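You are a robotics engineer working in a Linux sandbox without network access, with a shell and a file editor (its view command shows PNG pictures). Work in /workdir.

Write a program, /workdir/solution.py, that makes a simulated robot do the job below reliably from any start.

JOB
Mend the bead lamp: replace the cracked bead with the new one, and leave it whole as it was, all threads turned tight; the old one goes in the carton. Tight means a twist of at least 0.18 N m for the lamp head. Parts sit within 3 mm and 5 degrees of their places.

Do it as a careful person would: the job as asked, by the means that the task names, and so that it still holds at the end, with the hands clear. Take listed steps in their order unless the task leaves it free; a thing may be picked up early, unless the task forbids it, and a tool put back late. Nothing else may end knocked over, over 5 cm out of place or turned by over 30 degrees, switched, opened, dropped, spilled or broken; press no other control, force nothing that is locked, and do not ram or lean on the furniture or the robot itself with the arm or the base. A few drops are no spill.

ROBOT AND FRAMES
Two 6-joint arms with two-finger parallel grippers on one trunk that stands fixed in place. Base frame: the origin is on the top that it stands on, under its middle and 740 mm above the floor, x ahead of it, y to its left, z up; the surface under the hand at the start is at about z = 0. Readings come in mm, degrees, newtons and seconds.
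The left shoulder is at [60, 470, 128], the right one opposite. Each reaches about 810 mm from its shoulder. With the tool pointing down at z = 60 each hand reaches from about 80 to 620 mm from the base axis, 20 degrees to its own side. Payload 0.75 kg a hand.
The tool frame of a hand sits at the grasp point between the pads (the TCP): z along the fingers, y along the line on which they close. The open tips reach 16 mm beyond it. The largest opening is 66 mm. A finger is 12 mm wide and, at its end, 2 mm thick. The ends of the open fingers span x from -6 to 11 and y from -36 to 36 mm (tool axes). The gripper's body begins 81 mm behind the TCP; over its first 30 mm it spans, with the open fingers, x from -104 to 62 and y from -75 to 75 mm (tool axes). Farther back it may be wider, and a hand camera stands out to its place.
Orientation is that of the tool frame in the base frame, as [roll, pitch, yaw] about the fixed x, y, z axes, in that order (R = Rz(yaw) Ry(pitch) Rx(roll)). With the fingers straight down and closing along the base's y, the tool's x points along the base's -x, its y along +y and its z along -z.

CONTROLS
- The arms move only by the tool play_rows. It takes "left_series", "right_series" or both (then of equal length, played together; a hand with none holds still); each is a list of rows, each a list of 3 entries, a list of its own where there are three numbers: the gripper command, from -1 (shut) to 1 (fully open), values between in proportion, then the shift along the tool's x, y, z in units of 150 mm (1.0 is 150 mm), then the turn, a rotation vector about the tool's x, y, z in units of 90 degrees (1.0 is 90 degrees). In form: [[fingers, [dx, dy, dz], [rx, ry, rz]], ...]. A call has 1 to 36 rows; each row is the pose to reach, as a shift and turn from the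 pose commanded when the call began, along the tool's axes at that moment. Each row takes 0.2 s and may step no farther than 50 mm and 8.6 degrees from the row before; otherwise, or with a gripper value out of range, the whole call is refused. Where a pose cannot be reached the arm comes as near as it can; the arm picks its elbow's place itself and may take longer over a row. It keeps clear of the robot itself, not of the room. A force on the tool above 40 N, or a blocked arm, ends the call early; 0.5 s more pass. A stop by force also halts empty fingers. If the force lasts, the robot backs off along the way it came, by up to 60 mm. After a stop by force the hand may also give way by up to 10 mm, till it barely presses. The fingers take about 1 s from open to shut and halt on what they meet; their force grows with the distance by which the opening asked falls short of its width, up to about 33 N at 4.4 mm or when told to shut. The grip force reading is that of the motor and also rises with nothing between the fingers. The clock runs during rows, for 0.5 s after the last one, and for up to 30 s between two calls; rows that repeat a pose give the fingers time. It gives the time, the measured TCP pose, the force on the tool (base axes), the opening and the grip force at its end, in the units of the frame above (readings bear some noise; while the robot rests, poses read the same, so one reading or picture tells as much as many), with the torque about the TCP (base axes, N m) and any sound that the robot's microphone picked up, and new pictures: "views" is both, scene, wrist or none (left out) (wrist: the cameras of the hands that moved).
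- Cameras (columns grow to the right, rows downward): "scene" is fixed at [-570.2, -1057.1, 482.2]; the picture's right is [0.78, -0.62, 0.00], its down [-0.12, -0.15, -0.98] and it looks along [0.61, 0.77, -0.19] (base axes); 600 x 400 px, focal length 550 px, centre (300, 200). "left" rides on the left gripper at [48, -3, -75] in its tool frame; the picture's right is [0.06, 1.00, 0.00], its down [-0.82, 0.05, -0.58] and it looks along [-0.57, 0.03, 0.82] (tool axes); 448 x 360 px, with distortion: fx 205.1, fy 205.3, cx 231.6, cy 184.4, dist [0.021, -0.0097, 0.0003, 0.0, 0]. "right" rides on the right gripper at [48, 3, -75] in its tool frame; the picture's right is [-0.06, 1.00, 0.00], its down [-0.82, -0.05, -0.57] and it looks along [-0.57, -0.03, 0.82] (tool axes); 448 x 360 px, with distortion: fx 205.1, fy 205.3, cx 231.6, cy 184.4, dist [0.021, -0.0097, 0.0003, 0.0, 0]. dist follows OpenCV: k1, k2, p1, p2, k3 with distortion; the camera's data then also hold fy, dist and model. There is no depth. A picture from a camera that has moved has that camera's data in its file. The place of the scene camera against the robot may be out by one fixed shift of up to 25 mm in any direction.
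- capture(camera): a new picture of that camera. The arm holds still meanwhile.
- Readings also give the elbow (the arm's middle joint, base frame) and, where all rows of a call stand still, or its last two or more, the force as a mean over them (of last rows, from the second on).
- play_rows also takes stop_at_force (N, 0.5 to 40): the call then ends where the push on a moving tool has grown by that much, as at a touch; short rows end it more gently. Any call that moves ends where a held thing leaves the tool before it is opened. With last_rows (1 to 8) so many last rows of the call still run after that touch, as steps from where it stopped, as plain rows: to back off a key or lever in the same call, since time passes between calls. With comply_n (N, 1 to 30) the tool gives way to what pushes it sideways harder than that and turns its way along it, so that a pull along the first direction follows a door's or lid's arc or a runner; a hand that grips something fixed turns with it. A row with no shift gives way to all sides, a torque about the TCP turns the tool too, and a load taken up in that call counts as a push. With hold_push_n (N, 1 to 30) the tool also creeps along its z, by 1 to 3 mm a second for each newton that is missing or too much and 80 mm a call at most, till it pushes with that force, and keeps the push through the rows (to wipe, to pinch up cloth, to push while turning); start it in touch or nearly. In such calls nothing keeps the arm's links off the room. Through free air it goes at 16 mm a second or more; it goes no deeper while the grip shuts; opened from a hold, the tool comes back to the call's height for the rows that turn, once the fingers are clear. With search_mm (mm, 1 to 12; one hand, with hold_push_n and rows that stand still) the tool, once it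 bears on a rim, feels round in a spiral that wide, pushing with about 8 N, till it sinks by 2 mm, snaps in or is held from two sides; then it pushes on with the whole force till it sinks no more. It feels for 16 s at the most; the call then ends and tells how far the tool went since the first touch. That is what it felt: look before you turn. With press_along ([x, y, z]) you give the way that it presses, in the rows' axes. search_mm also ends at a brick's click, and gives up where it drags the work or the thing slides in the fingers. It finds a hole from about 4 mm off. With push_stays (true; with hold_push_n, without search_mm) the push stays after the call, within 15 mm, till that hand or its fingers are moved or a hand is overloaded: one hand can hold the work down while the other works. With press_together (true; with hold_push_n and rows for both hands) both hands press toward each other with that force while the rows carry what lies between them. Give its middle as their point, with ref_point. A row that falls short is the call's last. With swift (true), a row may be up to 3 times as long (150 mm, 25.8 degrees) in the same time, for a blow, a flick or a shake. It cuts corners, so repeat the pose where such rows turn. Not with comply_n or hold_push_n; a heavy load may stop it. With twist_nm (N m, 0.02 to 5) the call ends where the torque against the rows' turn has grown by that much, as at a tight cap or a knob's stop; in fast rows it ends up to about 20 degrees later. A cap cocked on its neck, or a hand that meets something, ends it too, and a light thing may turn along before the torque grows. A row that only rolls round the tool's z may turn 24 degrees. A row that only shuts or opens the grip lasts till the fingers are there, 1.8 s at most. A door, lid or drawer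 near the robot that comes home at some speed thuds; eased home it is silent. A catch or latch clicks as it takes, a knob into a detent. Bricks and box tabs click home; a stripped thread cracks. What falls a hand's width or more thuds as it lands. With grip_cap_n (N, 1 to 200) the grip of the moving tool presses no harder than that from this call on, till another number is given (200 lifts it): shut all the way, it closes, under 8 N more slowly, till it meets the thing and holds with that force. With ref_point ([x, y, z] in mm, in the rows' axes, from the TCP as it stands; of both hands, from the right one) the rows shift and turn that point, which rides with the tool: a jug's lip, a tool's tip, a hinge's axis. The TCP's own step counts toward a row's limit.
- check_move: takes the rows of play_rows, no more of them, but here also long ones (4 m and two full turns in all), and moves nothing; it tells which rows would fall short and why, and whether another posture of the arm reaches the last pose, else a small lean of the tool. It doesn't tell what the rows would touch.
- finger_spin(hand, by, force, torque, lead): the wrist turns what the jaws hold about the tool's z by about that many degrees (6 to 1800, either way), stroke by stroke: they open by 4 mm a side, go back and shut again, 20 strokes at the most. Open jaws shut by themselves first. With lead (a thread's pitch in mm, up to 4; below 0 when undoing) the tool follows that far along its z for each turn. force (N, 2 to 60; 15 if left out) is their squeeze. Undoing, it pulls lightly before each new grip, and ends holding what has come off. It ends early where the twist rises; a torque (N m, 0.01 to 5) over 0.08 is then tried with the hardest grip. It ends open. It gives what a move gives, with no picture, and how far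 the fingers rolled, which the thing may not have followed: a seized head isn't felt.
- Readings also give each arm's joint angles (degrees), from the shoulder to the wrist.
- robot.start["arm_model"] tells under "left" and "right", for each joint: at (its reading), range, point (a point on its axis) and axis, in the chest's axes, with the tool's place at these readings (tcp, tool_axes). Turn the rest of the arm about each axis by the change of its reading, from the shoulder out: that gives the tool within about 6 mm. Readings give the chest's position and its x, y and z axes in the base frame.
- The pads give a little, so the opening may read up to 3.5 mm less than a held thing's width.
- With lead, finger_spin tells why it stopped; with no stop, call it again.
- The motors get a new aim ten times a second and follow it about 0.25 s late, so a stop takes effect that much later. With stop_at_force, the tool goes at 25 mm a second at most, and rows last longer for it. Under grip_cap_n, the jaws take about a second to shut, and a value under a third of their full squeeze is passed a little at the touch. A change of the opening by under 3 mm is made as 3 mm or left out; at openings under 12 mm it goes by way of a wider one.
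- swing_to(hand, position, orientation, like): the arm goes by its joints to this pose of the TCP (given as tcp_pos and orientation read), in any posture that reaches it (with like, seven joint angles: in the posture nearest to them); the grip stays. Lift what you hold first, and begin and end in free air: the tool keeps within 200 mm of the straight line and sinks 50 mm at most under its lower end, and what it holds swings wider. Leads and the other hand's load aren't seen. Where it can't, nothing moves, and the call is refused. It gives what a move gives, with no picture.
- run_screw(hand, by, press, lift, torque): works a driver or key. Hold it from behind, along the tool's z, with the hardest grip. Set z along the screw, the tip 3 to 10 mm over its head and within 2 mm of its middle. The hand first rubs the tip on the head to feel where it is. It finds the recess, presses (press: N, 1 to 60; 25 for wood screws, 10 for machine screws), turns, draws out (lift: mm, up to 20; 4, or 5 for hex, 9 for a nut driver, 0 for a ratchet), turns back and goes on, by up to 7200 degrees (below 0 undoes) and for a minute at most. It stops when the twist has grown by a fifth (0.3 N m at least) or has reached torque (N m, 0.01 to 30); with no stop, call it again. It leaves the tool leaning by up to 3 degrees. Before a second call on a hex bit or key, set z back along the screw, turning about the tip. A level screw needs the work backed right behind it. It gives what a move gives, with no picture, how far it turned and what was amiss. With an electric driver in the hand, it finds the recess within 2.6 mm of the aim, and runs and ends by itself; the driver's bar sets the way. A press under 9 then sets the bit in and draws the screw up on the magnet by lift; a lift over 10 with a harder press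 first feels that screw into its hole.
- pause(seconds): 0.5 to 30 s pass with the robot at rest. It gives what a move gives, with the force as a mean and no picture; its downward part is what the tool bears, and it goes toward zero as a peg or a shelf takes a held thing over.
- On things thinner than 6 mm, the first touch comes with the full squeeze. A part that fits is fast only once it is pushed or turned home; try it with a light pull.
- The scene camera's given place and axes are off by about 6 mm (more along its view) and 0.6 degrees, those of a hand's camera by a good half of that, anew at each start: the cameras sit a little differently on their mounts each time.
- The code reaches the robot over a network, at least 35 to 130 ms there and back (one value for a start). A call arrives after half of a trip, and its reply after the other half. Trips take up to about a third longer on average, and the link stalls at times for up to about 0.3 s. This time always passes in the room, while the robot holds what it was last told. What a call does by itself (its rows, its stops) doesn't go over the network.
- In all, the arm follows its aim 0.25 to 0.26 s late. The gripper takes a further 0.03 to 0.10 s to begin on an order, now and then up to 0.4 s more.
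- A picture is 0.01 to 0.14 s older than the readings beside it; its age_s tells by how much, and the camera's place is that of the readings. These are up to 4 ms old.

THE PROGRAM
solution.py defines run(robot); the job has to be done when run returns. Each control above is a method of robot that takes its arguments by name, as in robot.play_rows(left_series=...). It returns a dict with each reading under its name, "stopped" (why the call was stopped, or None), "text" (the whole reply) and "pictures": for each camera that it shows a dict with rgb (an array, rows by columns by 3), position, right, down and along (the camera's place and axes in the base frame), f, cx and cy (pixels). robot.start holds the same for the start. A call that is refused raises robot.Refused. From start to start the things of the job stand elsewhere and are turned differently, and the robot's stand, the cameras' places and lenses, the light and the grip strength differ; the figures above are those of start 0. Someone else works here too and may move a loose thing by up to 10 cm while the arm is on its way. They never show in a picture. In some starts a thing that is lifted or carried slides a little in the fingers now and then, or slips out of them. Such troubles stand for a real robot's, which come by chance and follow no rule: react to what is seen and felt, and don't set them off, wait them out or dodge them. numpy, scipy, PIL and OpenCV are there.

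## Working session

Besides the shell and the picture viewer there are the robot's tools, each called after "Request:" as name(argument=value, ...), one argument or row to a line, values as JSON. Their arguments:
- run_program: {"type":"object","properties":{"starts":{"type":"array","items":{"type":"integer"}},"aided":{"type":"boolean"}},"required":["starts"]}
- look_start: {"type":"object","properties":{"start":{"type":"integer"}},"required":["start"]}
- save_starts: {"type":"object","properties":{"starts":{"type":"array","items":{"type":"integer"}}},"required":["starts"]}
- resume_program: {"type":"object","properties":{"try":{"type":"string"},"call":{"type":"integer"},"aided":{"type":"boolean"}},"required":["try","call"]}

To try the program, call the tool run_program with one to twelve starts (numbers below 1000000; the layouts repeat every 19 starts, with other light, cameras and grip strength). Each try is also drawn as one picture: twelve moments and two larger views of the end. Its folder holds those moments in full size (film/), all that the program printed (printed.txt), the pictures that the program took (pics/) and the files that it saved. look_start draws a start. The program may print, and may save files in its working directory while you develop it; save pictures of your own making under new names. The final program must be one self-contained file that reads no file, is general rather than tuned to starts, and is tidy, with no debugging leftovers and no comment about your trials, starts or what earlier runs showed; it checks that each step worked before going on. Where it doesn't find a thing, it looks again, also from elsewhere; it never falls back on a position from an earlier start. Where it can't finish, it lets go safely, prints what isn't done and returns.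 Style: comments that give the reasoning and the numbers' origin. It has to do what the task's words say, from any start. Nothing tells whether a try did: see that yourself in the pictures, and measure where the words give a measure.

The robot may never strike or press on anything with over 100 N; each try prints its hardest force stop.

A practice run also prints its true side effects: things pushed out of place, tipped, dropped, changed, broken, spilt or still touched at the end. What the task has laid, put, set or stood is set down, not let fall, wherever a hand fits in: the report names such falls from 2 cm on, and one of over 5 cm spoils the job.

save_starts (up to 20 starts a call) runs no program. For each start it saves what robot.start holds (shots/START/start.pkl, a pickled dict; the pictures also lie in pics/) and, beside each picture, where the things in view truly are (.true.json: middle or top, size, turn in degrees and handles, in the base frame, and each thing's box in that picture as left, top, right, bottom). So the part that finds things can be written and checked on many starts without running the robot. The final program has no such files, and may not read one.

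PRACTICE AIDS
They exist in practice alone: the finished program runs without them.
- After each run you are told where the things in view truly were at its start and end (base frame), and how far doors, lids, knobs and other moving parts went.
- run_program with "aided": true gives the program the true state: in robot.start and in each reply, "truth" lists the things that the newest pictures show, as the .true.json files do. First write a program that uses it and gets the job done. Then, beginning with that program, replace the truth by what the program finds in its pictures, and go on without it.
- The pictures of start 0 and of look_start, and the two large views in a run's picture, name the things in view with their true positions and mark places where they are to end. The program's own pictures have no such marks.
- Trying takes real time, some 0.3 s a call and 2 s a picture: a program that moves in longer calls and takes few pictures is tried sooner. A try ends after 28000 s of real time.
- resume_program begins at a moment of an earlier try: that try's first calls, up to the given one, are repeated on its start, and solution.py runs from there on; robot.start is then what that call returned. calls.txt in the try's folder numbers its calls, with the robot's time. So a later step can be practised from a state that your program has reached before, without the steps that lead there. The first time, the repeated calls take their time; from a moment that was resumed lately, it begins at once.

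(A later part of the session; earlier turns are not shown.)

```bash
cd /workdir && cat src/50_eye.py src/60_scene.py src/70_hand.py
```

```text
class Wedge:
    """The last 30 mm of one open finger as the hand camera sees it, in tool axes."""

    colour, low, high = "finger", -13.5, 16.5
    CORNERS = np.array([(7.3, 0, high), (7.3, 2, high), (-2.5, 0, high), (14.8, 9.8, low), (-9.4, 0.9, low)])

    def __init__(self, side, width):
        self.points = (self.CORNERS + [0, width / 2, 0]) * [1, side, 1]


def blob_guesses(view, main, height):
    """Upright poses at this height at which one piece of a body would explain a patch of its colour."""
    middle = (main.low + main.high) / 2 * UP
    mask = ((view.colour(main.colour) - view.colour("table") > 0.5) & (view.fingers == 0)).astype(np.uint8)
    _, _, boxes, centroids = cv2.connectedComponentsWithStats(cv2.morphologyEx(mask, cv2.MORPH_OPEN, np.ones((3, 3))))
    for area, centroid in sorted(zip(boxes[1:, 4], centroids[1:].tolist()), reverse=True)[:8]:
        aim = np.array(centroid)
        for _ in range(3):
            # The patch may be cut by the picture's border or a finger, so compare like with like.
            guess = pose(view.on_level(aim, height + middle[2]) - middle)
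            drawn = np.zeros(view.shape, np.uint8)
            paint(drawn, Outline(view, main, guess).polygon, 1)
            moments = cv2.moments(drawn * (view.fingers == 0), True)
            if moments["m00"] < 100:
                break
            aim += centroid - np.array([moments["m10"], moments["m01"]]) / moments["m00"]
        else:
            if 0.3 < area / moments["m00"] < 1.8:
                yield guess


def best_of(sightings):
    return max(sightings, key=lambda sighting: sighting.match, default=None)


class Eye:
    """The hand camera. It calibrates itself and the arm from the things it sees.

    The readings come from the motors and miss the true pose by up to 6 degrees. Constant joint
    offsets and a shift of the camera on its mount explain that to about a millimetre. Every
    sighting of an upright thing on the table, or of the fingertips, tells about them.
    """

    # Spread of the unknowns, from the robot's data: joints, the mount's shift and its turn.
    DOUBT = np.r_[DEG * np.array([0.5, 2, 2, 3, 3, 3]), 4, 4, 10, DEG * np.array([0.4, 0.4, 0.4])]
    JOINT_SCATTER = 0.15 * DEG  # what constant offsets leave unexplained, at each joint

    def __init__(self, robot, arm):
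        self.robot, self.arm = robot, arm
        picture = robot.start["pictures"][arm.side]
        axes = np.transpose([picture["right"], picture["down"], picture["along"]])
        self.stated_mount = inverse(arm.pose) @ pose(picture["position"], rot(rotvec(axes)))
        self.mount = self.stated_mount
        self.balance = None
        self.records = []  # joint readings, pose seen from the camera, its covariance, stand
        self.stands = []  # places where a thing has stood untouched through some sightings
        self.errors = np.zeros(12)

    def gains(self, rgb):
        """White balance, from the first picture that shows enough of the green table."""
        if self.balance is None:
            hue, saturation, value = cv2.split(cv2.cvtColor(rgb, cv2.COLOR_RGB2HSV))
            table = (np.abs(hue - 130) < 50) & (saturation > 0.1) & (saturation < 0.4) & (value > 0.2) & (value < 0.95)
            if table.mean() < 0.1:
                return np.ones(3, np.float32)
            tint = np.median(rgb[table], axis=0)
            self.balance = TABLE_TINT * tint[1] / tint
        return self.balance

    def look(self):
        return View(self.robot.capture(camera=self.arm.side)["pictures"][self.arm.side], self)

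    def see_fingertips(self, view):
        """Measure where the camera sits against the fingers; tells whether they were made out."""
        view.fingers[:] = 0
        sighting = Sighting(view, [Wedge(side, view.width) for side in (1, -1)], view.tool, (5, 8, 0.3 * DEG))
        found = sighting.match > 0.53  # a third of the outline is the wedge's cut, which shows no edge
        if found:
            self.learn(sighting, None)
        view.place()
        return found

    def new_stand(self, position):
        self.stands.append(np.array(position, float))
        return len(self.stands) - 1

    def learn(self, sighting, stand):
        """Add a sighting of an upright thing at a stand (None: the fingertips) and calibrate anew."""
        loose = np.diag(np.array([100, 100, 100, 0.5, 0.5]) ** -2.0)
        floor = np.diag(np.array([0.2, 0.2, 0.4, 0.1 * DEG, 0.1 * DEG]) ** 2)  # errors of the shapes
        self.records.append((sighting.view.read, inverse(sighting.view.camera) @ sighting.pose,
                             np.linalg.inv(sighting.information + loose) + floor, stand))
        if self.calibrate()[-1] > 80 and stand is not None:  # far beyond chance: the thing was moved
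            self.records[-1] = self.records[-1][:3] + (self.new_stand(sighting.pose[:3, 3] * [1, 1, 0]),)
            self.calibrate()

    def misfits(self, unknowns):
        mount = self.stated_mount @ pose(unknowns[6:9], rot(unknowns[9:12]))
        tools = self.arm.chain(np.array([record[0] for record in self.records]) + unknowns[:6])[0]
        rows = []
        for tool, (_, seen, _, stand) in zip(tools, self.records):
            body = tool if stand is None else pose([*unknowns[12 + 2 * stand:14 + 2 * stand], self.stands[stand][2]])
            error = inverse(tool @ mount @ seen) @ body
            rows.append([*error[:3, 3], -error[1, 2], error[0, 2]])
        return np.array(rows)

    def calibrate(self):
        """Least squares over all sightings; gives each one's squared misfit in units of its spread."""
        unknowns = np.r_[self.errors, np.ravel([stand[:2] for stand in self.stands])]
        prior = np.r_[self.DOUBT ** -2, np.full(len(unknowns) - 12, 1e-6)]
        for round_ in range(5):
            misfits = self.misfits(unknowns)
            jacobians = np.stack([(self.misfits(unknowns + 1e-4 * step) - misfits) / 1e-4
                                  for step in np.eye(len(unknowns))], -1)
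            normal, gradient = np.diag(prior), np.r_[prior[:12] * unknowns[:12], 0 * prior[12:]]
            surprises = []
            for misfit, jacobian, record in zip(misfits, jacobians, self.records):
                joints = jacobian[:, :6] * self.JOINT_SCATTER
                weight = np.linalg.inv(record[2] + joints @ joints.T)
                surprises.append(misfit @ weight @ misfit)
                if round_ > 1:  # a sighting that disagrees with the rest counts for less
                    weight /= 1 + surprises[-1] / 15
                normal = normal + jacobian.T @ weight @ jacobian
                gradient = gradient + jacobian.T @ weight @ misfit
            unknowns -= np.linalg.solve(normal, gradient)
        self.covariance = np.linalg.inv(normal)
        self.errors, self.arm.offsets = unknowns[:12], unknowns[:6]
        self.mount = self.stated_mount @ pose(unknowns[6:9], rot(unknowns[9:12]))
        for stand, place in zip(self.stands, unknowns[12:].reshape(-1, 2)):
            stand[:2] = place
        return surprises


# ---------------------------------------------------------------------------
# What stands where on the table
# ---------------------------------------------------------------------------

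class Scene:
    """The things on the table: where they are, what room is left, what the hand must avoid."""

    CELL = 4.0  # of the maps drawn from above
    CARTON, CARTON_RIM, CARTON_FLOOR = 65.0, 28.0, 4.0  # half its side, and two heights
    LEAFLET, LEAFLET_TOP, LEAFLET_LEAN = 210.0, 265.0, 27 * DEG  # half its width; it leans back

    def __init__(self, arm):
        self.base = arm.shoulder * [1, 1, 0]
        self.cells = np.stack(np.meshgrid(np.arange(-200, 800, self.CELL), np.arange(-500, 1200, self.CELL), [0.0],
                                          indexing="ij"), -1)[:, :, 0]
        self.bare = np.zeros(self.cells.shape[:2], np.uint8)  # where the table itself has been seen
        self.lamp = self.carton = self.leaflet = None  # poses on the table
        self.stack = [OLD_BEAD, DISC, SPINDLE, HEAD, SHADE]  # on the lamp, from the bottom up
        self.loose = {}  # part: its pose

    def seat(self, part):
        return raised(self.lamp, part.seat)

    def things(self):
        lamp = [] if self.lamp is None else [(lamp_pieces(self.stack), self.lamp)]
        return lamp + [(part.pieces, frame) for part, frame in self.loose.items()]

    def evidence(self, views, colour, height, cover=()):
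        """Maps from above at one height: this colour against the table's, and what was in sight."""
        total, count = np.zeros((2,) + self.bare.shape, np.float32)
        for view in views:
            points = self.cells + height * UP
            pixels = view.pixels(points)
            seen = view.shows(points) & (view.lookup(view.silhouette(self.things() + list(cover)), pixels) == 0)
            total += seen * view.lookup(view.colour(colour) - view.colour("table"), pixels)
            count += seen
        return total / np.maximum(count, 1), np.minimum(count, 1)

    def note_bare_table(self, view):
        self.bare |= view.shows(self.cells) & (view.lookup(view.colour("table"), view.pixels(self.cells)) > 0.5)

    def match(self, evidence, seen, regions, turns):
        """Best pose of a template, how well the maps agree with it, and how much of it was seen.

        regions(x, y) gives the masks of where the colour should be and where the table should be.
        """
        steps = np.arange(-64, 65) * self.CELL
        offsets = np.stack(np.meshgrid(steps, steps, [0.0], indexing="ij"), -1)[:, :, 0]
        best = (-np.inf, None, None, None)
        for turn in turns:
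            local = offsets @ rot(turn * UP)
            inside, around = regions(local[..., 0], local[..., 1])
            kernel = (inside / inside.sum() - around / around.sum()).astype(np.float32) / 2
            score = cv2.filter2D(evidence, -1, kernel, borderType=cv2.BORDER_CONSTANT)
            cell = np.unravel_index(score.argmax(), score.shape)
            if score[cell] > best[0]:
                best = (score[cell], cell, turn, kernel)
        score, cell, turn, kernel = best
        share = cv2.filter2D(seen, -1, np.abs(kernel), borderType=cv2.BORDER_CONSTANT)[cell]
        return pose(self.cells[cell], rot(turn * UP)), score / max(share, 0.01), share

    def see_leaflet(self, views):
        """The leaflet's lower edge: paper behind it, table before it and beyond both ends."""
        def regions(x, y):
            paper = (x > 0) & (x < 24) & (np.abs(y) < self.LEAFLET)
            return paper, (x > -16) & (x < 24) & (np.abs(y) < self.LEAFLET + 40) & ~paper
        frame, agreement, share = self.match(*self.evidence(views, "paper", 0), regions, np.arange(-45, 46, 1.5) * DEG)
        if agreement > 0.5 and share > 0.6:
            self.leaflet = frame
        return self.leaflet is not None

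    def see_carton(self, views, cover=()):
        """The carton: card just inside a 130 mm square and table round it. The board is 20 mm smaller."""
        def regions(x, y):
            size = np.maximum(np.abs(x), np.abs(y)) - self.CARTON
            return (size < -1) & (size > -9), (size > 8) & (size < 20)
        evidence, seen = self.evidence(views, "card", 0.8 * self.CARTON_RIM, cover)
        if self.carton is not None:  # things are moved by 100 mm at most
            near = norm(self.cells - self.carton[:3, 3], axis=-1) < 260
            evidence, seen = evidence * near, seen * near
        frame, agreement, share = self.match(evidence, seen, regions, np.arange(0, 90, 5) * DEG)
        found = agreement > 0.72 and share > (0.85 if self.carton is None else 0.55)
        if found:
            self.carton = frame
        return found

    def in_carton(self, point):
        return np.abs(apply(inverse(self.carton), point)[:2]).max() < self.CARTON - 15

    def distance(self, points, ignore=()):
        """How far points are from everything but the table (a lower bound, negative inside)."""
        height = points[..., 2]
        # The robot's own pole and the arm's foot, then the lamp and the loose parts, as posts.
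        posts = [(np.zeros(3), 45, 60), (np.zeros(3), 22, 900), (self.base, 100, 22), (self.base, 60, 170)]
        if self.lamp is not None and "lamp" not in ignore:
            posts += [(self.lamp[:3, 3], max(piece.radius, 10), piece.high) for piece in lamp_pieces(self.stack)]
        for part, frame in self.loose.items():
            for piece in part.pieces * (part not in ignore):
                corners = apply(frame, piece.points)
                posts.append((frame[:3, 3], norm((corners - frame[:3, 3])[:, :2], axis=1).max(), corners[:, 2].max()))
        gaps = [np.maximum(np.hypot(points[..., 0] - at[0], points[..., 1] - at[1]) - radius, height - top)
                for at, radius, top in posts]
        if self.carton is not None:
            size = np.abs(apply(inverse(self.carton), points)[..., :2]).max(-1)
            gaps.append(np.maximum(np.abs(size - self.CARTON + 1.5) - 1.5, height - self.CARTON_RIM))
        if self.leaflet is not None:
            behind, along, _ = np.moveaxis(apply(inverse(self.leaflet), points), -1, 0)
            face = height * np.sin(self.LEAFLET_LEAN) - behind * np.cos(self.LEAFLET_LEAN)
            gaps.append(np.max([face, np.abs(along) - self.LEAFLET, height - self.LEAFLET_TOP], axis=0))
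        return np.min(gaps, axis=0)

    def free_spots(self, part, near):
        """Places on bare table with room for a part and the fingers round it, the nearest first."""
        bare = cv2.morphologyEx(self.bare, cv2.MORPH_CLOSE, np.ones((3, 3)))
        room = cv2.distanceTransform(bare, cv2.DIST_L2, 5)[::5, ::5] * self.CELL
        cells = self.cells[::5, ::5]
        reach = norm(cells - self.base, axis=-1)
        # Between these distances from the shoulder the hand can both stand upright and lean.
        cells = cells[(room > part.radius + 35) & (reach > 170 + part.radius) & (reach < 430)]
        cells = cells[self.distance(cells) > part.radius + 65]
        return cells[np.argsort(norm(cells - near * [1, 1, 0], axis=1))]

    def rule_out(self, point, radius):
        self.bare[norm(self.cells - point * [1, 1, 0], axis=-1) < radius] = 0


# ---------------------------------------------------------------------------
# Moving the hand among the things
# ---------------------------------------------------------------------------

def lattice(x, y, z):
    """Points over the faces of a box, 25 mm apart at most."""
    axes = [np.linspace(low, high, 2 + int((high - low) // 25)) for low, high in (x, y, z)]
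    points = np.stack(np.meshgrid(*axes), -1).reshape(-1, 3)
    return points[np.any((points == points.min(0)) | (points == points.max(0)), axis=1)]


class Hand:
    """The left hand, what it holds, and its ways round the things in the scene."""

    PAD = 2.0  # the pads' middle lies this far along the tool's x
    # Body, camera, motor housing and wrist, in tool axes, from the robot's data.
    BODY = np.vstack([lattice((-30, 30), (-75, 75), (-115, -81)), lattice((30, 62), (-22, 22), (-100, -68)),
                      lattice((-104, -30), (-38, 38), (-135, -88)), lattice((-40, 40), (-40, 40), (-230, -135))])

    def __init__(self, arm, eye, scene):
        self.arm, self.eye, self.scene = arm, eye, scene
        self.held = None
        self.hold = np.eye(4)  # pose of the held part in the tool's frame
        self.lost = None  # a part that slipped out, and its pose just then

    # ----- keeping clear -----

    def finger_points(self, width):
        """Corners of the tapering fingers, every 12 mm from their tips."""
        z = np.arange(16.5, -70, -12)
        broad, thick = np.interp(-z, [-16.5, 20, 55], [5, 15, 27]), np.interp(-z, [-16.5, 20, 55], [2, 12, 24])
        return np.vstack([np.c_[self.PAD + x * broad, side * (width / 2 + y * thick), z]
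                          for x in (-1, 1) for y in (0, 1) for side in (-1, 1)])

    def clearance(self, q, ignore=(), table=0.0, load=True):
        """Least gap between the scene and the hand, its load and the forearm, for each posture.

        The gap to the table counts as if it were wider by `table`.
        """
        tools, _, pivots = self.arm.chain(q)
        points = [self.BODY, self.finger_points(self.arm.OPENING)]
        if self.held and load:
            points.append(apply(self.hold, self.held.points[::5]))
        points = np.vstack(points) @ np.swapaxes(tools[:, :3, :3], 1, 2) + tools[:, None, :3, 3]
        forearm = pivots[:, 4, None] + np.linspace(0, 0.6, 5)[:, None] * (pivots[:, 2] - pivots[:, 4])[:, None]
        return np.min([self.scene.distance(points, ignore).min(1), points[..., 2].min(1) + table,
                       self.scene.distance(forearm, ignore).min(1) - 45], axis=0)

    def feasible(self, goals, margin, **options):
        """Which tool poses are within reach and this far clear, and how awkward each posture is."""
        q, usable = self.arm.solve(goals)
        if usable.any():
            usable[usable] = self.clearance(q[usable], **options) > margin
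        # A turned forearm and a nearly straight wrist both make the hand less exact.
        awkward = np.abs(q[:, 3]) + 2 * np.maximum(0, 45 * DEG - q[:, 4]) + 0.1 * np.abs(q[:, 5])
        return usable, awkward

    def detour(self, frame, height, reach):
        """A tool pose lifted to at least this height and drawn in to at most this reach."""
        out = (frame[:3, 3] - self.scene.base) * [1, 1, 0]
        return pose(max(0, height - frame[2, 3]) * UP - max(0, norm(out) - reach) * unit(out)) @ frame

    def route(self, goal):
        """The shortest of some joint-space ways to a tool pose that keeps clear; None if none does."""
        arm = self.arm
        end, reached = arm.solve([goal])
        if not reached[0]:
            return None
        ways = []
        for height in (0, 130, 200, 260, 300, 350):
            for reach in (1000, 230):
                # Up from the start, across (drawn in, if need be), and down to the goal.
                first, ok = arm.solve([self.detour(arm.pose, height, r) for r in (1000, reach)], arm.q)
                last, fine = arm.solve([self.detour(goal, height, r) for r in (reach, 1000)], end[0])
                corners = [arm.q, *first[ok], *last[fine], end[0]]
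                legs = [np.linspace(a, b, 3 + int(np.abs(b - a).max() / (3 * DEG)))
                        for a, b in zip(corners, corners[1:]) if np.abs(b - a).max() > 0.2 * DEG]
                if not legs:
                    return []
                places = arm.chain(np.vstack(legs))[0][:, :3, 3]
                run = np.r_[0, np.cumsum(norm(np.diff(places, axis=0), axis=1))]
                ways.append((run[-1] + 40 * len(legs), legs, run))
        ends = np.minimum(self.clearance(np.array([arm.q, end[0]])), 8) - 3
        for _, legs, run in sorted(ways, key=lambda way: way[0]):
            # 25 mm to spare on the way, tapering to what there is at its ends.
            needed = np.minimum(25, np.minimum(ends[0] + 0.25 * run, ends[1] + 0.25 * (run[-1] - run)))
            if np.all(self.clearance(np.vstack(legs)) > needed):
                return legs
        return None

    def travel(self, *goals):
        """Go to the first of these tool poses to which there is a clear way."""
        for goal in goals:
            legs = self.route(goal)
            if legs is not None:
                for leg in legs:
                    if not self.arm.follow(self.arm.paced(leg)):
                        self.arm.still(3)
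                        self.check_hold()
                        raise Trouble("the arm was stopped on its way")
                self.check_hold()
                return goal
        raise Trouble("the hand has no clear way to where it has to go")

    def slide(self, goal, guard=None):
        """Straight to a tool pose, slowly and ready to stop if a guard force is given."""
        finished = self.arm.straight(goal, **({} if guard is None else {"stop_at_force": guard}))
        if not finished:
            self.arm.still(2)
        self.check_hold()
        return finished

    def withdraw(self, distance):
        """Back out along the fingers, or upwards where the arm cannot go that way."""
        tool = self.arm.pose
        inward = unit((self.scene.base - tool[:3, 3]) * [1, 1, 0])
        for way in (-tool[:3, 2], UP, UP + inward):
            goal = pose(distance * unit(way)) @ tool
            if self.arm.line(goal) is not None:
                self.slide(goal)
                return

    def press(self, lowest, force=3.0, **options):
        """Creep down till something bears the hand, or it is below this height; tells which."""
        for _ in range(5):
            before = self.arm.pose
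            self.arm.still(5, hold_push_n=force, press_along=(-before[2, :3]).tolist(), **options)
            self.check_hold()
            if self.arm.pose[2, 3] < lowest:
                return False
            if before[2, 3] - self.arm.pose[2, 3] < 0.7:
                break
        return True

    # ----- looking -----

    def vantages(self, point, distance, aims=None, rolls=(0, 30, -30, 60, -60, 90, -90), leans=(0, 15, -15, 30, 45)):
        """Tool poses from which a point shows at this distance, clear of the fingers and their load.

        An aim is the point's place in the picture, in focal lengths from its centre.
        """
        if aims is None:
            across = {None: 0.0, SHADE: 0.85}.get(self.held, 0.58)
            aims = [(across, -0.4), (-across, -0.4)] if across else [(0, -0.35)]
        outward = bearing(point - self.scene.base)
        goals, costs = [], []
        for aim in aims:
            seen = apply(self.eye.mount, distance * unit(np.r_[aim, 1]))
            for roll in rolls:
                for lean in leans:
                    axes = hand_axes(outward + roll * DEG, lean * DEG)
                    goals.append(pose(point - axes @ seen, axes))
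                    costs.append(abs(lean) * 2 * DEG + norm(goals[-1][:3, 3] - self.arm.pose[:3, 3]) / 1000)
        usable, awkward = self.feasible(goals, 25)
        return [goals[k] for k in np.argsort(awkward + costs) if usable[k]]

    def look_at(self, point, distance, **options):
        for factor in (1, 1.3, 1.7):
            goals = self.vantages(point, factor * distance, **options)
            if goals:
                self.travel(*goals[:4])
                return self.eye.look()
        raise Trouble("there is nowhere to look from")

    # ----- holding -----

    @property
    def load_pose(self):
        return self.arm.pose @ self.hold

    def cover(self, view):
        return [(self.held.pieces, view.tool @ self.hold)] if self.held else []

    def check_hold(self):
        if self.held and self.arm.width < self.held.width - 12:
            self.lost, self.held = (self.held, self.load_pose), None
            raise Trouble("the %s slipped out of the fingers" % self.lost[0].name)

    def measure_hold(self):
        """See how the part sits in the fingers now, as it may have slid; gives the view."""
        view = self.eye.look()
        best = sight_part(view, self.held, view.tool @ self.hold, (3, 3, 4 * DEG))
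        for tilt in (0, 20, -20, 45, -45) if best.match < 0.7 else ():
            guess = view.tool @ pose(self.hold[:3, 3], rot([0, tilt * DEG, 0]) @ self.hold[:3, :3])
            best = best_of([best, sight_part(view, self.held, guess, (8, 8, 12 * DEG))])
        if best.match < 0.4:
            self.arm.still(3)
            self.check_hold()
            raise Trouble("the %s cannot be made out in the fingers" % self.held.name)
        self.hold = inverse(view.tool) @ best.pose
        if self.held.reversible and self.hold[2, 2] > 0:
            self.hold = self.hold @ pose(rotation=rot([np.pi, 0, 0]))
        return view

    @property
    def hold_tilt(self):
        return angle_between(-self.hold[:3, 2], UP)

    def grip_pose(self, part, frame, axes):
        """The tool pose with these axes that has a part between the pads."""
        offset = np.array([self.PAD * (part is not HEAD), 0, part.grip])  # the head is turned about the tool's z
        return pose(frame[:3, 3] - axes @ offset, axes)

    def carrying(self, position, axes=None):
        """The tool pose that puts the held part upright at a position, by the least turn from these axes."""
        axes = self.arm.pose[:3, :3] if axes is None else axes
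        axes = swing(axes @ self.hold[:3, 2], UP) @ axes
        return pose(position - axes @ self.hold[:3, 3], axes)

    def shut_on(self, part, frame):
        """Close the fingers on a part at this pose; tells whether they have it."""
        self.arm.set_opening(0)
        if abs(self.arm.width - part.width) > 8:
            self.let_go()
            return False
        self.held, self.hold = part, inverse(self.arm.pose) @ frame
        return True

    def let_go(self, opening=Arm.OPENING):
        self.held = None
        self.arm.set_opening(opening)
```

```bash
cd /workdir && cat src/80_finder.py; cat src/90_run.py; cat dev/trace.py dev/harness.py
```

```text
# ---------------------------------------------------------------------------
# Finding things
# ---------------------------------------------------------------------------

class Finder:
    """Looks for the lamp, the parts and the carton, and keeps the scene up to date."""

    def __init__(self, hand):
        self.hand, self.arm, self.eye, self.scene = hand, hand.arm, hand.eye, hand.scene

    def stations(self, wide=False):
        """Tool poses over everything on the table; the wide ring shows its far parts too."""
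        rings = [(190, 350, 0, (75, 25, -25, -75)), (330, 330, 15, (-100, -70, -40, -5, 30, 65, 100))]
        return [pose(self.scene.base + reach * towards(angle * DEG) + height * UP, hand_axes(angle * DEG, lean * DEG))
                for reach, height, lean, angles in rings[:1 + wide] for angle in angles]

    def search(self, near, distances):
        """Views of where a thing was last, and then of the whole table, the nearest parts first."""
        stations = self.stations(wide=True)
        if near is not None:
            for distance in distances:
                yield self.hand.look_at(near, distance)
            stations.sort(key=lambda station: norm(apply(station, np.array([-60, 0, 340])) - near))
        for station in stations:
            if self.hand.route(station) is not None:
                self.hand.travel(station)
                yield self.eye.look()

    def survey(self):
        """Look round, calibrate on the lamp, and find the leaflet, the new bead and the carton."""
        views = []
        for station in self.stations():
            self.hand.travel(station)
            views.append(self.eye.look())
        tips_seen = any(self.eye.see_fingertips(view) for view in views[::-1])
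        for view in views:
            view.place()
        sighting = best_of(filter(None, (self.spot_lamp(view) for view in views)))
        if sighting is None:
            self.find_lamp()
        else:
            self.scene.lamp = pose(sighting.pose[:3, 3] * [1, 1, 0])
        views += self.calibrate()
        if not tips_seen:
            any(self.eye.see_fingertips(view) for view in views[::-1])
        more = self.search(None, ())
        while True:
            for view in views:
                view.place()
                self.scene.note_bare_table(view)
            self.scene.see_leaflet(views)
            self.scene.see_carton(views)
            if NEW_BEAD not in self.scene.loose:
                sighting = best_of(filter(None, (self.spot(view, NEW_BEAD) for view in views)))
                if sighting:
                    self.scene.loose[NEW_BEAD] = sighting.pose
            missing = [name for name, thing in (("new bead", self.scene.loose.get(NEW_BEAD)),
                                                ("carton", self.scene.carton)) if thing is None]
            view = next(more, None) if missing or self.scene.leaflet is None else None
            if view is None:
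                break
            views.append(view)
        if missing:
            raise Trouble("the %s was not found" % " or the ".join(missing))

    def calibrate(self):
        """Look at the lamp with the hand rolled, leaned and off to the side; gives the views.

        Rolling tells the wrist's errors from the camera's, leaning gives the hand's length, and
        the views from the side give its roll.
        """
        top = max(piece.high for piece in lamp_pieces(self.scene.stack))
        self.eye.new_stand(self.scene.lamp[:3, 3] * [1, 1, 0])
        views = []

        def learn(view):
            view.place()
            sighting = self.spot_lamp(view)
            if sighting and sighting.match > 0.72:
                self.eye.learn(sighting, len(self.eye.stands) - 1)
                self.scene.lamp = pose(self.eye.stands[-1])
                views.append(view)

        for aim, roll, lean in (((0, -0.2), 0, 0), ((0, -0.2), 120, 0), ((0.55, -0.25), 0, 0), ((0, -0.2), 0, 25),
                                ((-0.55, -0.25), 0, 0), ((0, -0.2), -120, 0)):
            point = raised(self.scene.lamp, top - 50)[:3, 3]
            goals = [goal for distance in (190, 220, 170) for goal in self.hand.vantages(
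                point, distance, aims=[aim], rolls=[roll], leans=[lean, lean + 12])]
            if goals and self.hand.route(goals[0]) is not None:
                self.hand.travel(goals[0])
                learn(self.eye.look())
        if len(views) < 3:
            raise Trouble("the lamp could not be seen well enough to calibrate on")
        return views

    # ----- the lamp -----

    def spot_lamp(self, view):
        """The lamp in one view: where it was last, or else anywhere. None if it isn't seen."""
        pieces, cover = lamp_pieces(self.scene.stack), self.hand.cover(view)
        sightings = []
        if self.scene.lamp is not None:
            tilt = (1 if len(self.eye.records) > 4 else 4) * DEG  # before calibration, as the readings' error
            sightings.append(Sighting(view, pieces, pose(self.scene.lamp[:3, 3] * [1, 1, 0]), (5, 3, tilt), cover))
        if not sightings or sightings[0].match < 0.72:
            # The shade hides all that is under it; without it any wide piece may be the one in sight.
            for piece in [piece for piece in pieces if piece.radius > (80 if SHADE in self.scene.stack else 22)]:
                sightings += [Sighting(view, pieces, guess, (15, 15, 4 * DEG), cover)
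                              for guess in blob_guesses(view, piece, 0)]
        return best_of(sighting for sighting in sightings if sighting.match > 0.6 and sighting.count > 50)

    def track_lamp(self, view):
        """Update the lamp's place from one view; gives how far off it was, or infinity if unseen."""
        sighting = self.spot_lamp(view)
        if sighting is None:
            return np.inf
        # The rod's top is what has to be met, so the lamp is placed by that.
        before, self.scene.lamp = self.scene.lamp, pose(apply(sighting.pose, ROD_TOP * UP) - ROD_TOP * UP)
        return 0.0 if before is None else norm((self.scene.lamp - before)[:2, 3])

    def find_lamp(self):
        near = None if self.scene.lamp is None else raised(self.scene.lamp, 100)[:3, 3]
        for view in self.search(near, (380,)):
            if self.track_lamp(view) < np.inf:
                return
        raise Trouble("the lamp was not found")

    def seated(self, view, part, lift=0.0):
        """The sighting of a part on its own near its seat on the lamp; None if it isn't there."""
        for doubt in (3, 8):
            sighting = Sighting(view, part.pieces, raised(self.scene.seat(part), lift), (doubt, 4, 2 * DEG))
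            if sighting.match > 0.5 and sighting.count > 40:
                return sighting
        return None

    # ----- loose parts -----

    def plausible(self, sighting, part, known):
        """Whether a sighting is of this part lying about, and not of a drawing or of its twin."""
        place, view = sighting.pose[:3, 3], sighting.view
        bottom = place[2] - part.resting_height(sighting.pose)
        around = view.pixels(place * [1, 1, 0] + [105 * towards(angle) for angle in np.arange(0, 2 * np.pi, 0.2)])
        strayed = known is not None and norm(place - known[:3, 3]) > 40
        if part.pieces is BEAD_PIECES and strayed and view.depth(place) < 200 and cracked(sighting) != (part is OLD_BEAD):
            return False
        return (sighting.match > 0.55 and sighting.count > 15 and -15 < bottom < 45  # the lamp's foot is 30 high
                and view.lookup(view.colour("table"), around).mean() > 0.15
                and self.scene.distance(place, ignore=[part]) > 5 and norm(place - self.scene.base) < 850)

    def spot(self, view, part, known=None):
        """A loose part in one view: as it was last, else upright anywhere, else fallen over. None if unseen."""
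        cues = [piece for piece in part.pieces if piece.radius > part.radius / 3]
        upright = [guess for piece in cues for guess in blob_guesses(view, piece, part.half + 4)
                   if self.scene.distance(guess[:3, 3], ignore=[part]) > -25]
        fallen = [pose(guess[:3, 3], rot(tilt * DEG * towards(turn * DEG))) for guess in upright for tilt in part.tilts
                  for turn in range(0, 180 if part.reversible and tilt == 90 else 360, 30)]
        best = None
        for guesses in ([known] if known is not None else [], upright, fallen):
            rough = [Sighting(view, part.pieces, guess, (10, 10, 8 * DEG)) for guess in guesses]
            fine = [sight_part(view, part, sighting.pose, (4, 4, 10 * DEG))
                    for sighting in sorted(rough, key=lambda sighting: -sighting.match)[:6] if sighting.match > 0.25]
            best = best_of([sighting for sighting in fine if self.plausible(sighting, part, known)] + [best] * bool(best))
            if best and best.match > 0.85:
                break
        return best

    def track(self, view, part):
        """Update a loose part's pose from one view; tells whether it is still about where it was."""
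        before = self.scene.loose[part]
        sighting = sight_part(view, part, before, (4, 4, 6 * DEG))
        there = sighting.match > 0.5 and sighting.count > 30 and norm((sighting.pose - before)[:3, 3]) < 14
        if there:
            self.scene.loose[part] = sighting.pose
        return there

    def find(self, part):
        """Find a loose part, and take its pose from close by."""
        close = 130 + 1.3 * part.radius
        known = self.scene.loose.pop(part, None)
        for view in self.search(None if known is None else known[:3, 3], (close, 340)):
            sighting = self.spot(view, part, known)
            if sighting and not (view.depth(sighting.pose[:3, 3]) < 1.35 * close and sighting.match > 0.7):
                sighting = self.spot(self.hand.look_at(sighting.pose[:3, 3], close), part, known)
            if sighting:
                self.scene.loose[part] = sighting.pose
                return
        raise Trouble("the %s was not found" % part.name)

    def find_carton(self):
        for view in self.search(raised(self.scene.carton, 14)[:3, 3], (330, 450)):
            if self.scene.see_carton([view], self.hand.cover(view)):
                return
        raise Trouble("the carton was not found")


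def run(robot):
    Job(robot).run()


# ---- development tracing (not part of the final program) ----
import functools as _ft
_T = {'new bead': 'bead', 'cracked bead': 'cracked bead', 'disc': 'pink disc', 'spindle': 'blue spindle', 'lamp head': 'lamp head', 'shade': 'dome shade'}
_LOG = []
def _say(*a):
    _LOG.append('[%d %.0f] ' % (ROBOT.n, ROBOT.clock) + ' '.join(str(np.round(x, 2).tolist()) if isinstance(x, (np.ndarray, float, np.floating)) else str(x) for x in a))
def _true(name):
    t = ROBOT.thing(_T.get(name, name))
    return '-' if t is None else '%s t%s' % (t.get('centre'), t.get('tilt'))
def _desc(a):
    if isinstance(a, Part): return a.name
    if isinstance(a, Sighting): return 'S(%.2f n%d %s ax%s)' % (a.match, a.count, np.round(a.pose[:3, 3], 1).tolist(), np.round(a.pose[:3, 2], 3).tolist())
    if isinstance(a, np.ndarray): return np.round(a[:3, 3] if a.shape == (4, 4) else a, 1).tolist() if a.size <= 3 or a.shape == (4, 4) else '.'
    if isinstance(a, (float, np.floating)): return round(float(a), 2)
    if isinstance(a, (bool, np.bool_, int, str)) or a is None: return a
    return '.'
def _wrap(cls, name, extra=None, enter=False):
    f = getattr(cls, name)
    @_ft.wraps(f)
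    def g(self, *a, **k):
        if enter: _say('>>', name, *[_desc(x) for x in a])
        try: r = f(self, *a, **k)
        except Trouble as e:
            _say('  !!', name, e); raise
        if not enter: _say('  ', name, *[_desc(x) for x in a], *['%s=%s' % (i, _desc(x)) for i, x in k.items()], '->', _desc(r), *(extra(self, r, *a) if extra else ()))
        return r
    setattr(cls, name, g)
for _n in 'fetch pick_up park set_down discard straddle take_off thread enter crown unscrew tighten check recover lift_off'.split(): _wrap(Job, _n, enter=True)
for _n in 'survey calibrate find find_lamp find_carton'.split(): _wrap(Finder, _n, enter=True)
_at = lambda s, *a: ('at', s.arm.pose[:3, 3], 'F', s.arm.force)
_wrap(Hand, 'slide', _at); _wrap(Hand, 'press', _at); _wrap(Hand, 'travel', lambda s, *a: ('q', np.round(s.arm.q / DEG)) + _at(s)[:2]); _wrap(Hand, 'shut_on', lambda s, *a: ('w', s.arm.width))
_wrap(Arm, 'settle', lambda s, *a: ('at', s.pose[:3, 3]))
_wrap(Hand, 'measure_hold', lambda s, *a: (s.hold[:3, 3], 'ax', s.hold[:3, 2], 'at', s.load_pose[:3, 3], _true(s.held.name)))
_wrap(Finder, 'spot_lamp', lambda s, *a: (_true('lamp foot'),)); _wrap(Finder, 'spot', lambda s, r, v, p, *a: (_true(p.name),))
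_wrap(Finder, 'seated', lambda s, r, v, p, *a: (_true(p.name),)); _wrap(Finder, 'track', lambda s, r, v, p: (s.scene.loose[p][:3, 3], s.scene.loose[p][:3, 2], _true(p.name)))
_wrap(Job, 'turn_head', lambda s, *a: ('turned', s.turned / DEG, 'M', s.arm.torque[2], 'at', s.arm.pose[:3, 3], 'F', s.arm.force, _true('lamp foot'), (ROBOT.thing('lamp foot') or {}).get('yaw'), _true('lamp head')))
_wrap(Scene, 'match', lambda s, r, *a: (r[0][:2, 3], bearing(r[0][:3, 0]) / DEG, float(r[1]), float(r[2])))
_wrap(Eye, 'calibrate', lambda s, r: (s.errors[:6] / DEG, s.errors[6:9], 'chi', np.round(r)[-8:], 'sd', np.sqrt(np.diag(s.covariance))[:6] / DEG))


# ---- development harness (not part of the final program) ----
import pickle as _pickle, time as _time, traceback as _tb, copyreg as _cr, io as _io
class _End(BaseException): pass
_PARTS = {p.name: p for p in (OLD_BEAD, NEW_BEAD, DISC, SPINDLE, HEAD, SHADE)}
class _P(_pickle.Pickler):
    def persistent_id(s, o): return o.name if isinstance(o, Part) else None
class _U(_pickle.Unpickler):
    def persistent_load(s, n): return _PARTS[n]
_MEMBERS = ('arm', 'eye', 'scene', 'hand', 'finder')
def _state(job):
    objs = dict(job=job, **{m: getattr(job, m) for m in _MEMBERS})
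    d = {n: {k: v for k, v in o.__dict__.items() if k not in _MEMBERS + ('robot', 'cells')} for n, o in objs.items()}
    b = _io.BytesIO(); _P(b).dump(d); return __import__('zlib').compress(b.getvalue())
def _restore(job, blob):
    for n, d in _U(_io.BytesIO(__import__('zlib').decompress(blob))).load().items(): (job if n == 'job' else getattr(job, n)).__dict__.update(d)
_STATES = {}; _step = Job.step; _init = Job.__init__
def _st(job):
    _STATES[ROBOT.n] = _state(job); _say('== step', [p.name for p in job.scene.stack], 'held', job.hand.held and job.hand.held.name)
    if globals().get('UNTIL') and UNTIL(job): raise _End()
    return _step(job)
def _in(job, robot):
    global JOB
    _init(job, robot); JOB = job
    if globals().get('RESTORE'):
        _restore(job, _pickle.load(open('/workdir/runs/%s/states.pkl' % RESTORE[0], 'rb'))[RESTORE[1]]); job.clear_other_arm = lambda: None
        if globals().get('AFTER'): AFTER(job)
Job.step = _st; Job.__init__ = _in; _look = Eye.look
def _lk(eye):
    v = _look(eye); _STATES['look', ROBOT.n] = _state(JOB); return v
Eye.look = _lk
_state0 = _state
def _state(job):
    job.__dict__.pop('clear_other_arm', None); return _state0(job)
class _Logged:
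    def __init__(s, robot):
        s._r = robot; s.start = robot.start; s.Refused = robot.Refused; s.n = 0; s.clock = 0; s.replay = []; s.log = None
        if globals().get('REPLAY'):
            s.replay = _pickle.load(open('/workdir/runs/%s/log.pkl' % REPLAY[0], 'rb'))[:REPLAY[1] + 1]; s.start = s._unpack(s.replay[0][2])
        if globals().get('RESTORE'):
            s.log = _pickle.load(open('/workdir/runs/%s/log.pkl' % RESTORE[0], 'rb'))[:RESTORE[1] + 1]; s.start = s._unpack(s.log[0][2]); s.n = RESTORE[1]
        s.log = s.log or [('start', {}, s._pack(s.start))]; s.truth = s.log[-1][2].get('truth')
    def _pack(s, r):
        r = dict(r)
        if r.get('pictures'): r['pictures'] = {c: dict(p, rgb=cv2.imencode('.png', p['rgb'])[1]) for c, p in r['pictures'].items()}
        return r
    def _unpack(s, r):
        r = dict(r)
        if r.get('pictures'): r['pictures'] = {c: dict(p, rgb=cv2.imdecode(p['rgb'], 1)) for c, p in r['pictures'].items()}
        return r
    def __getattr__(s, name):
        def call(**k):
            s.n += 1
            if s.clock > globals().get('LIMIT', 1500): _say('TIME LIMIT'); raise _End()
            if s.n < len(s.replay):
                n0, k0, r = s.replay[s.n]
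                if n0 != name or set(k0) != set(k):
                    _say('REPLAY DIVERGED', n0, name, list(k0), list(k)); raise _End()
                s.log.append(s.replay[s.n])
                if 'refused' in r: raise s.Refused(r['refused'])
                r = s._unpack(r)
            else:
                if globals().get('OFFLINE'): raise _End()
                try: r = getattr(s._r, name)(**k)
                except s.Refused as e:
                    s.log.append((name, k, {'refused': str(e)})); _say('REFUSED', name, e); raise
                s.log.append((name, k, s._pack(r)))
            s.truth = r.get('truth', s.truth); s.clock = r.get('clock', s.clock)
            if r.get('stopped'): _say('     STOP:', r['stopped'][:170])
            extra = [l for l in r['text'].split('\n') if 'sound' in l.lower() or 'heard' in l.lower()]
            if extra: _say('     SOUND', extra)
            return r
        return call
    def thing(s, name):
        T = s.truth
        if T is None: return None
        T = T['things'] if isinstance(T, dict) else T
        for t in T:
            if t['name'] == name: return t
_inner = run
def run(robot):
    global ROBOT
    ROBOT = _Logged(robot); t0 = _time.time()
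    try: _inner(ROBOT)
    except _End: print('ended at', ROBOT.n)
    except BaseException: _tb.print_exc(file=__import__('sys').stdout)
    finally:
        print('real %.0f s, cpu %.0f s, clock %.0f, calls %d, pictures %d' % (_time.time() - t0, _time.process_time(), ROBOT.clock, ROBOT.n, sum(n == 'capture' for n, k, r in ROBOT.log)))
        d = '/tmp/' if globals().get('OFFLINE') else ''
        open(d + 'trace.txt', 'w').write('\n'.join(_LOG) + '\n'); _pickle.dump(_STATES, open(d + 'states.pkl', 'wb'))
        if not d: _pickle.dump(ROBOT.log, open('log.pkl', 'wb'))
```

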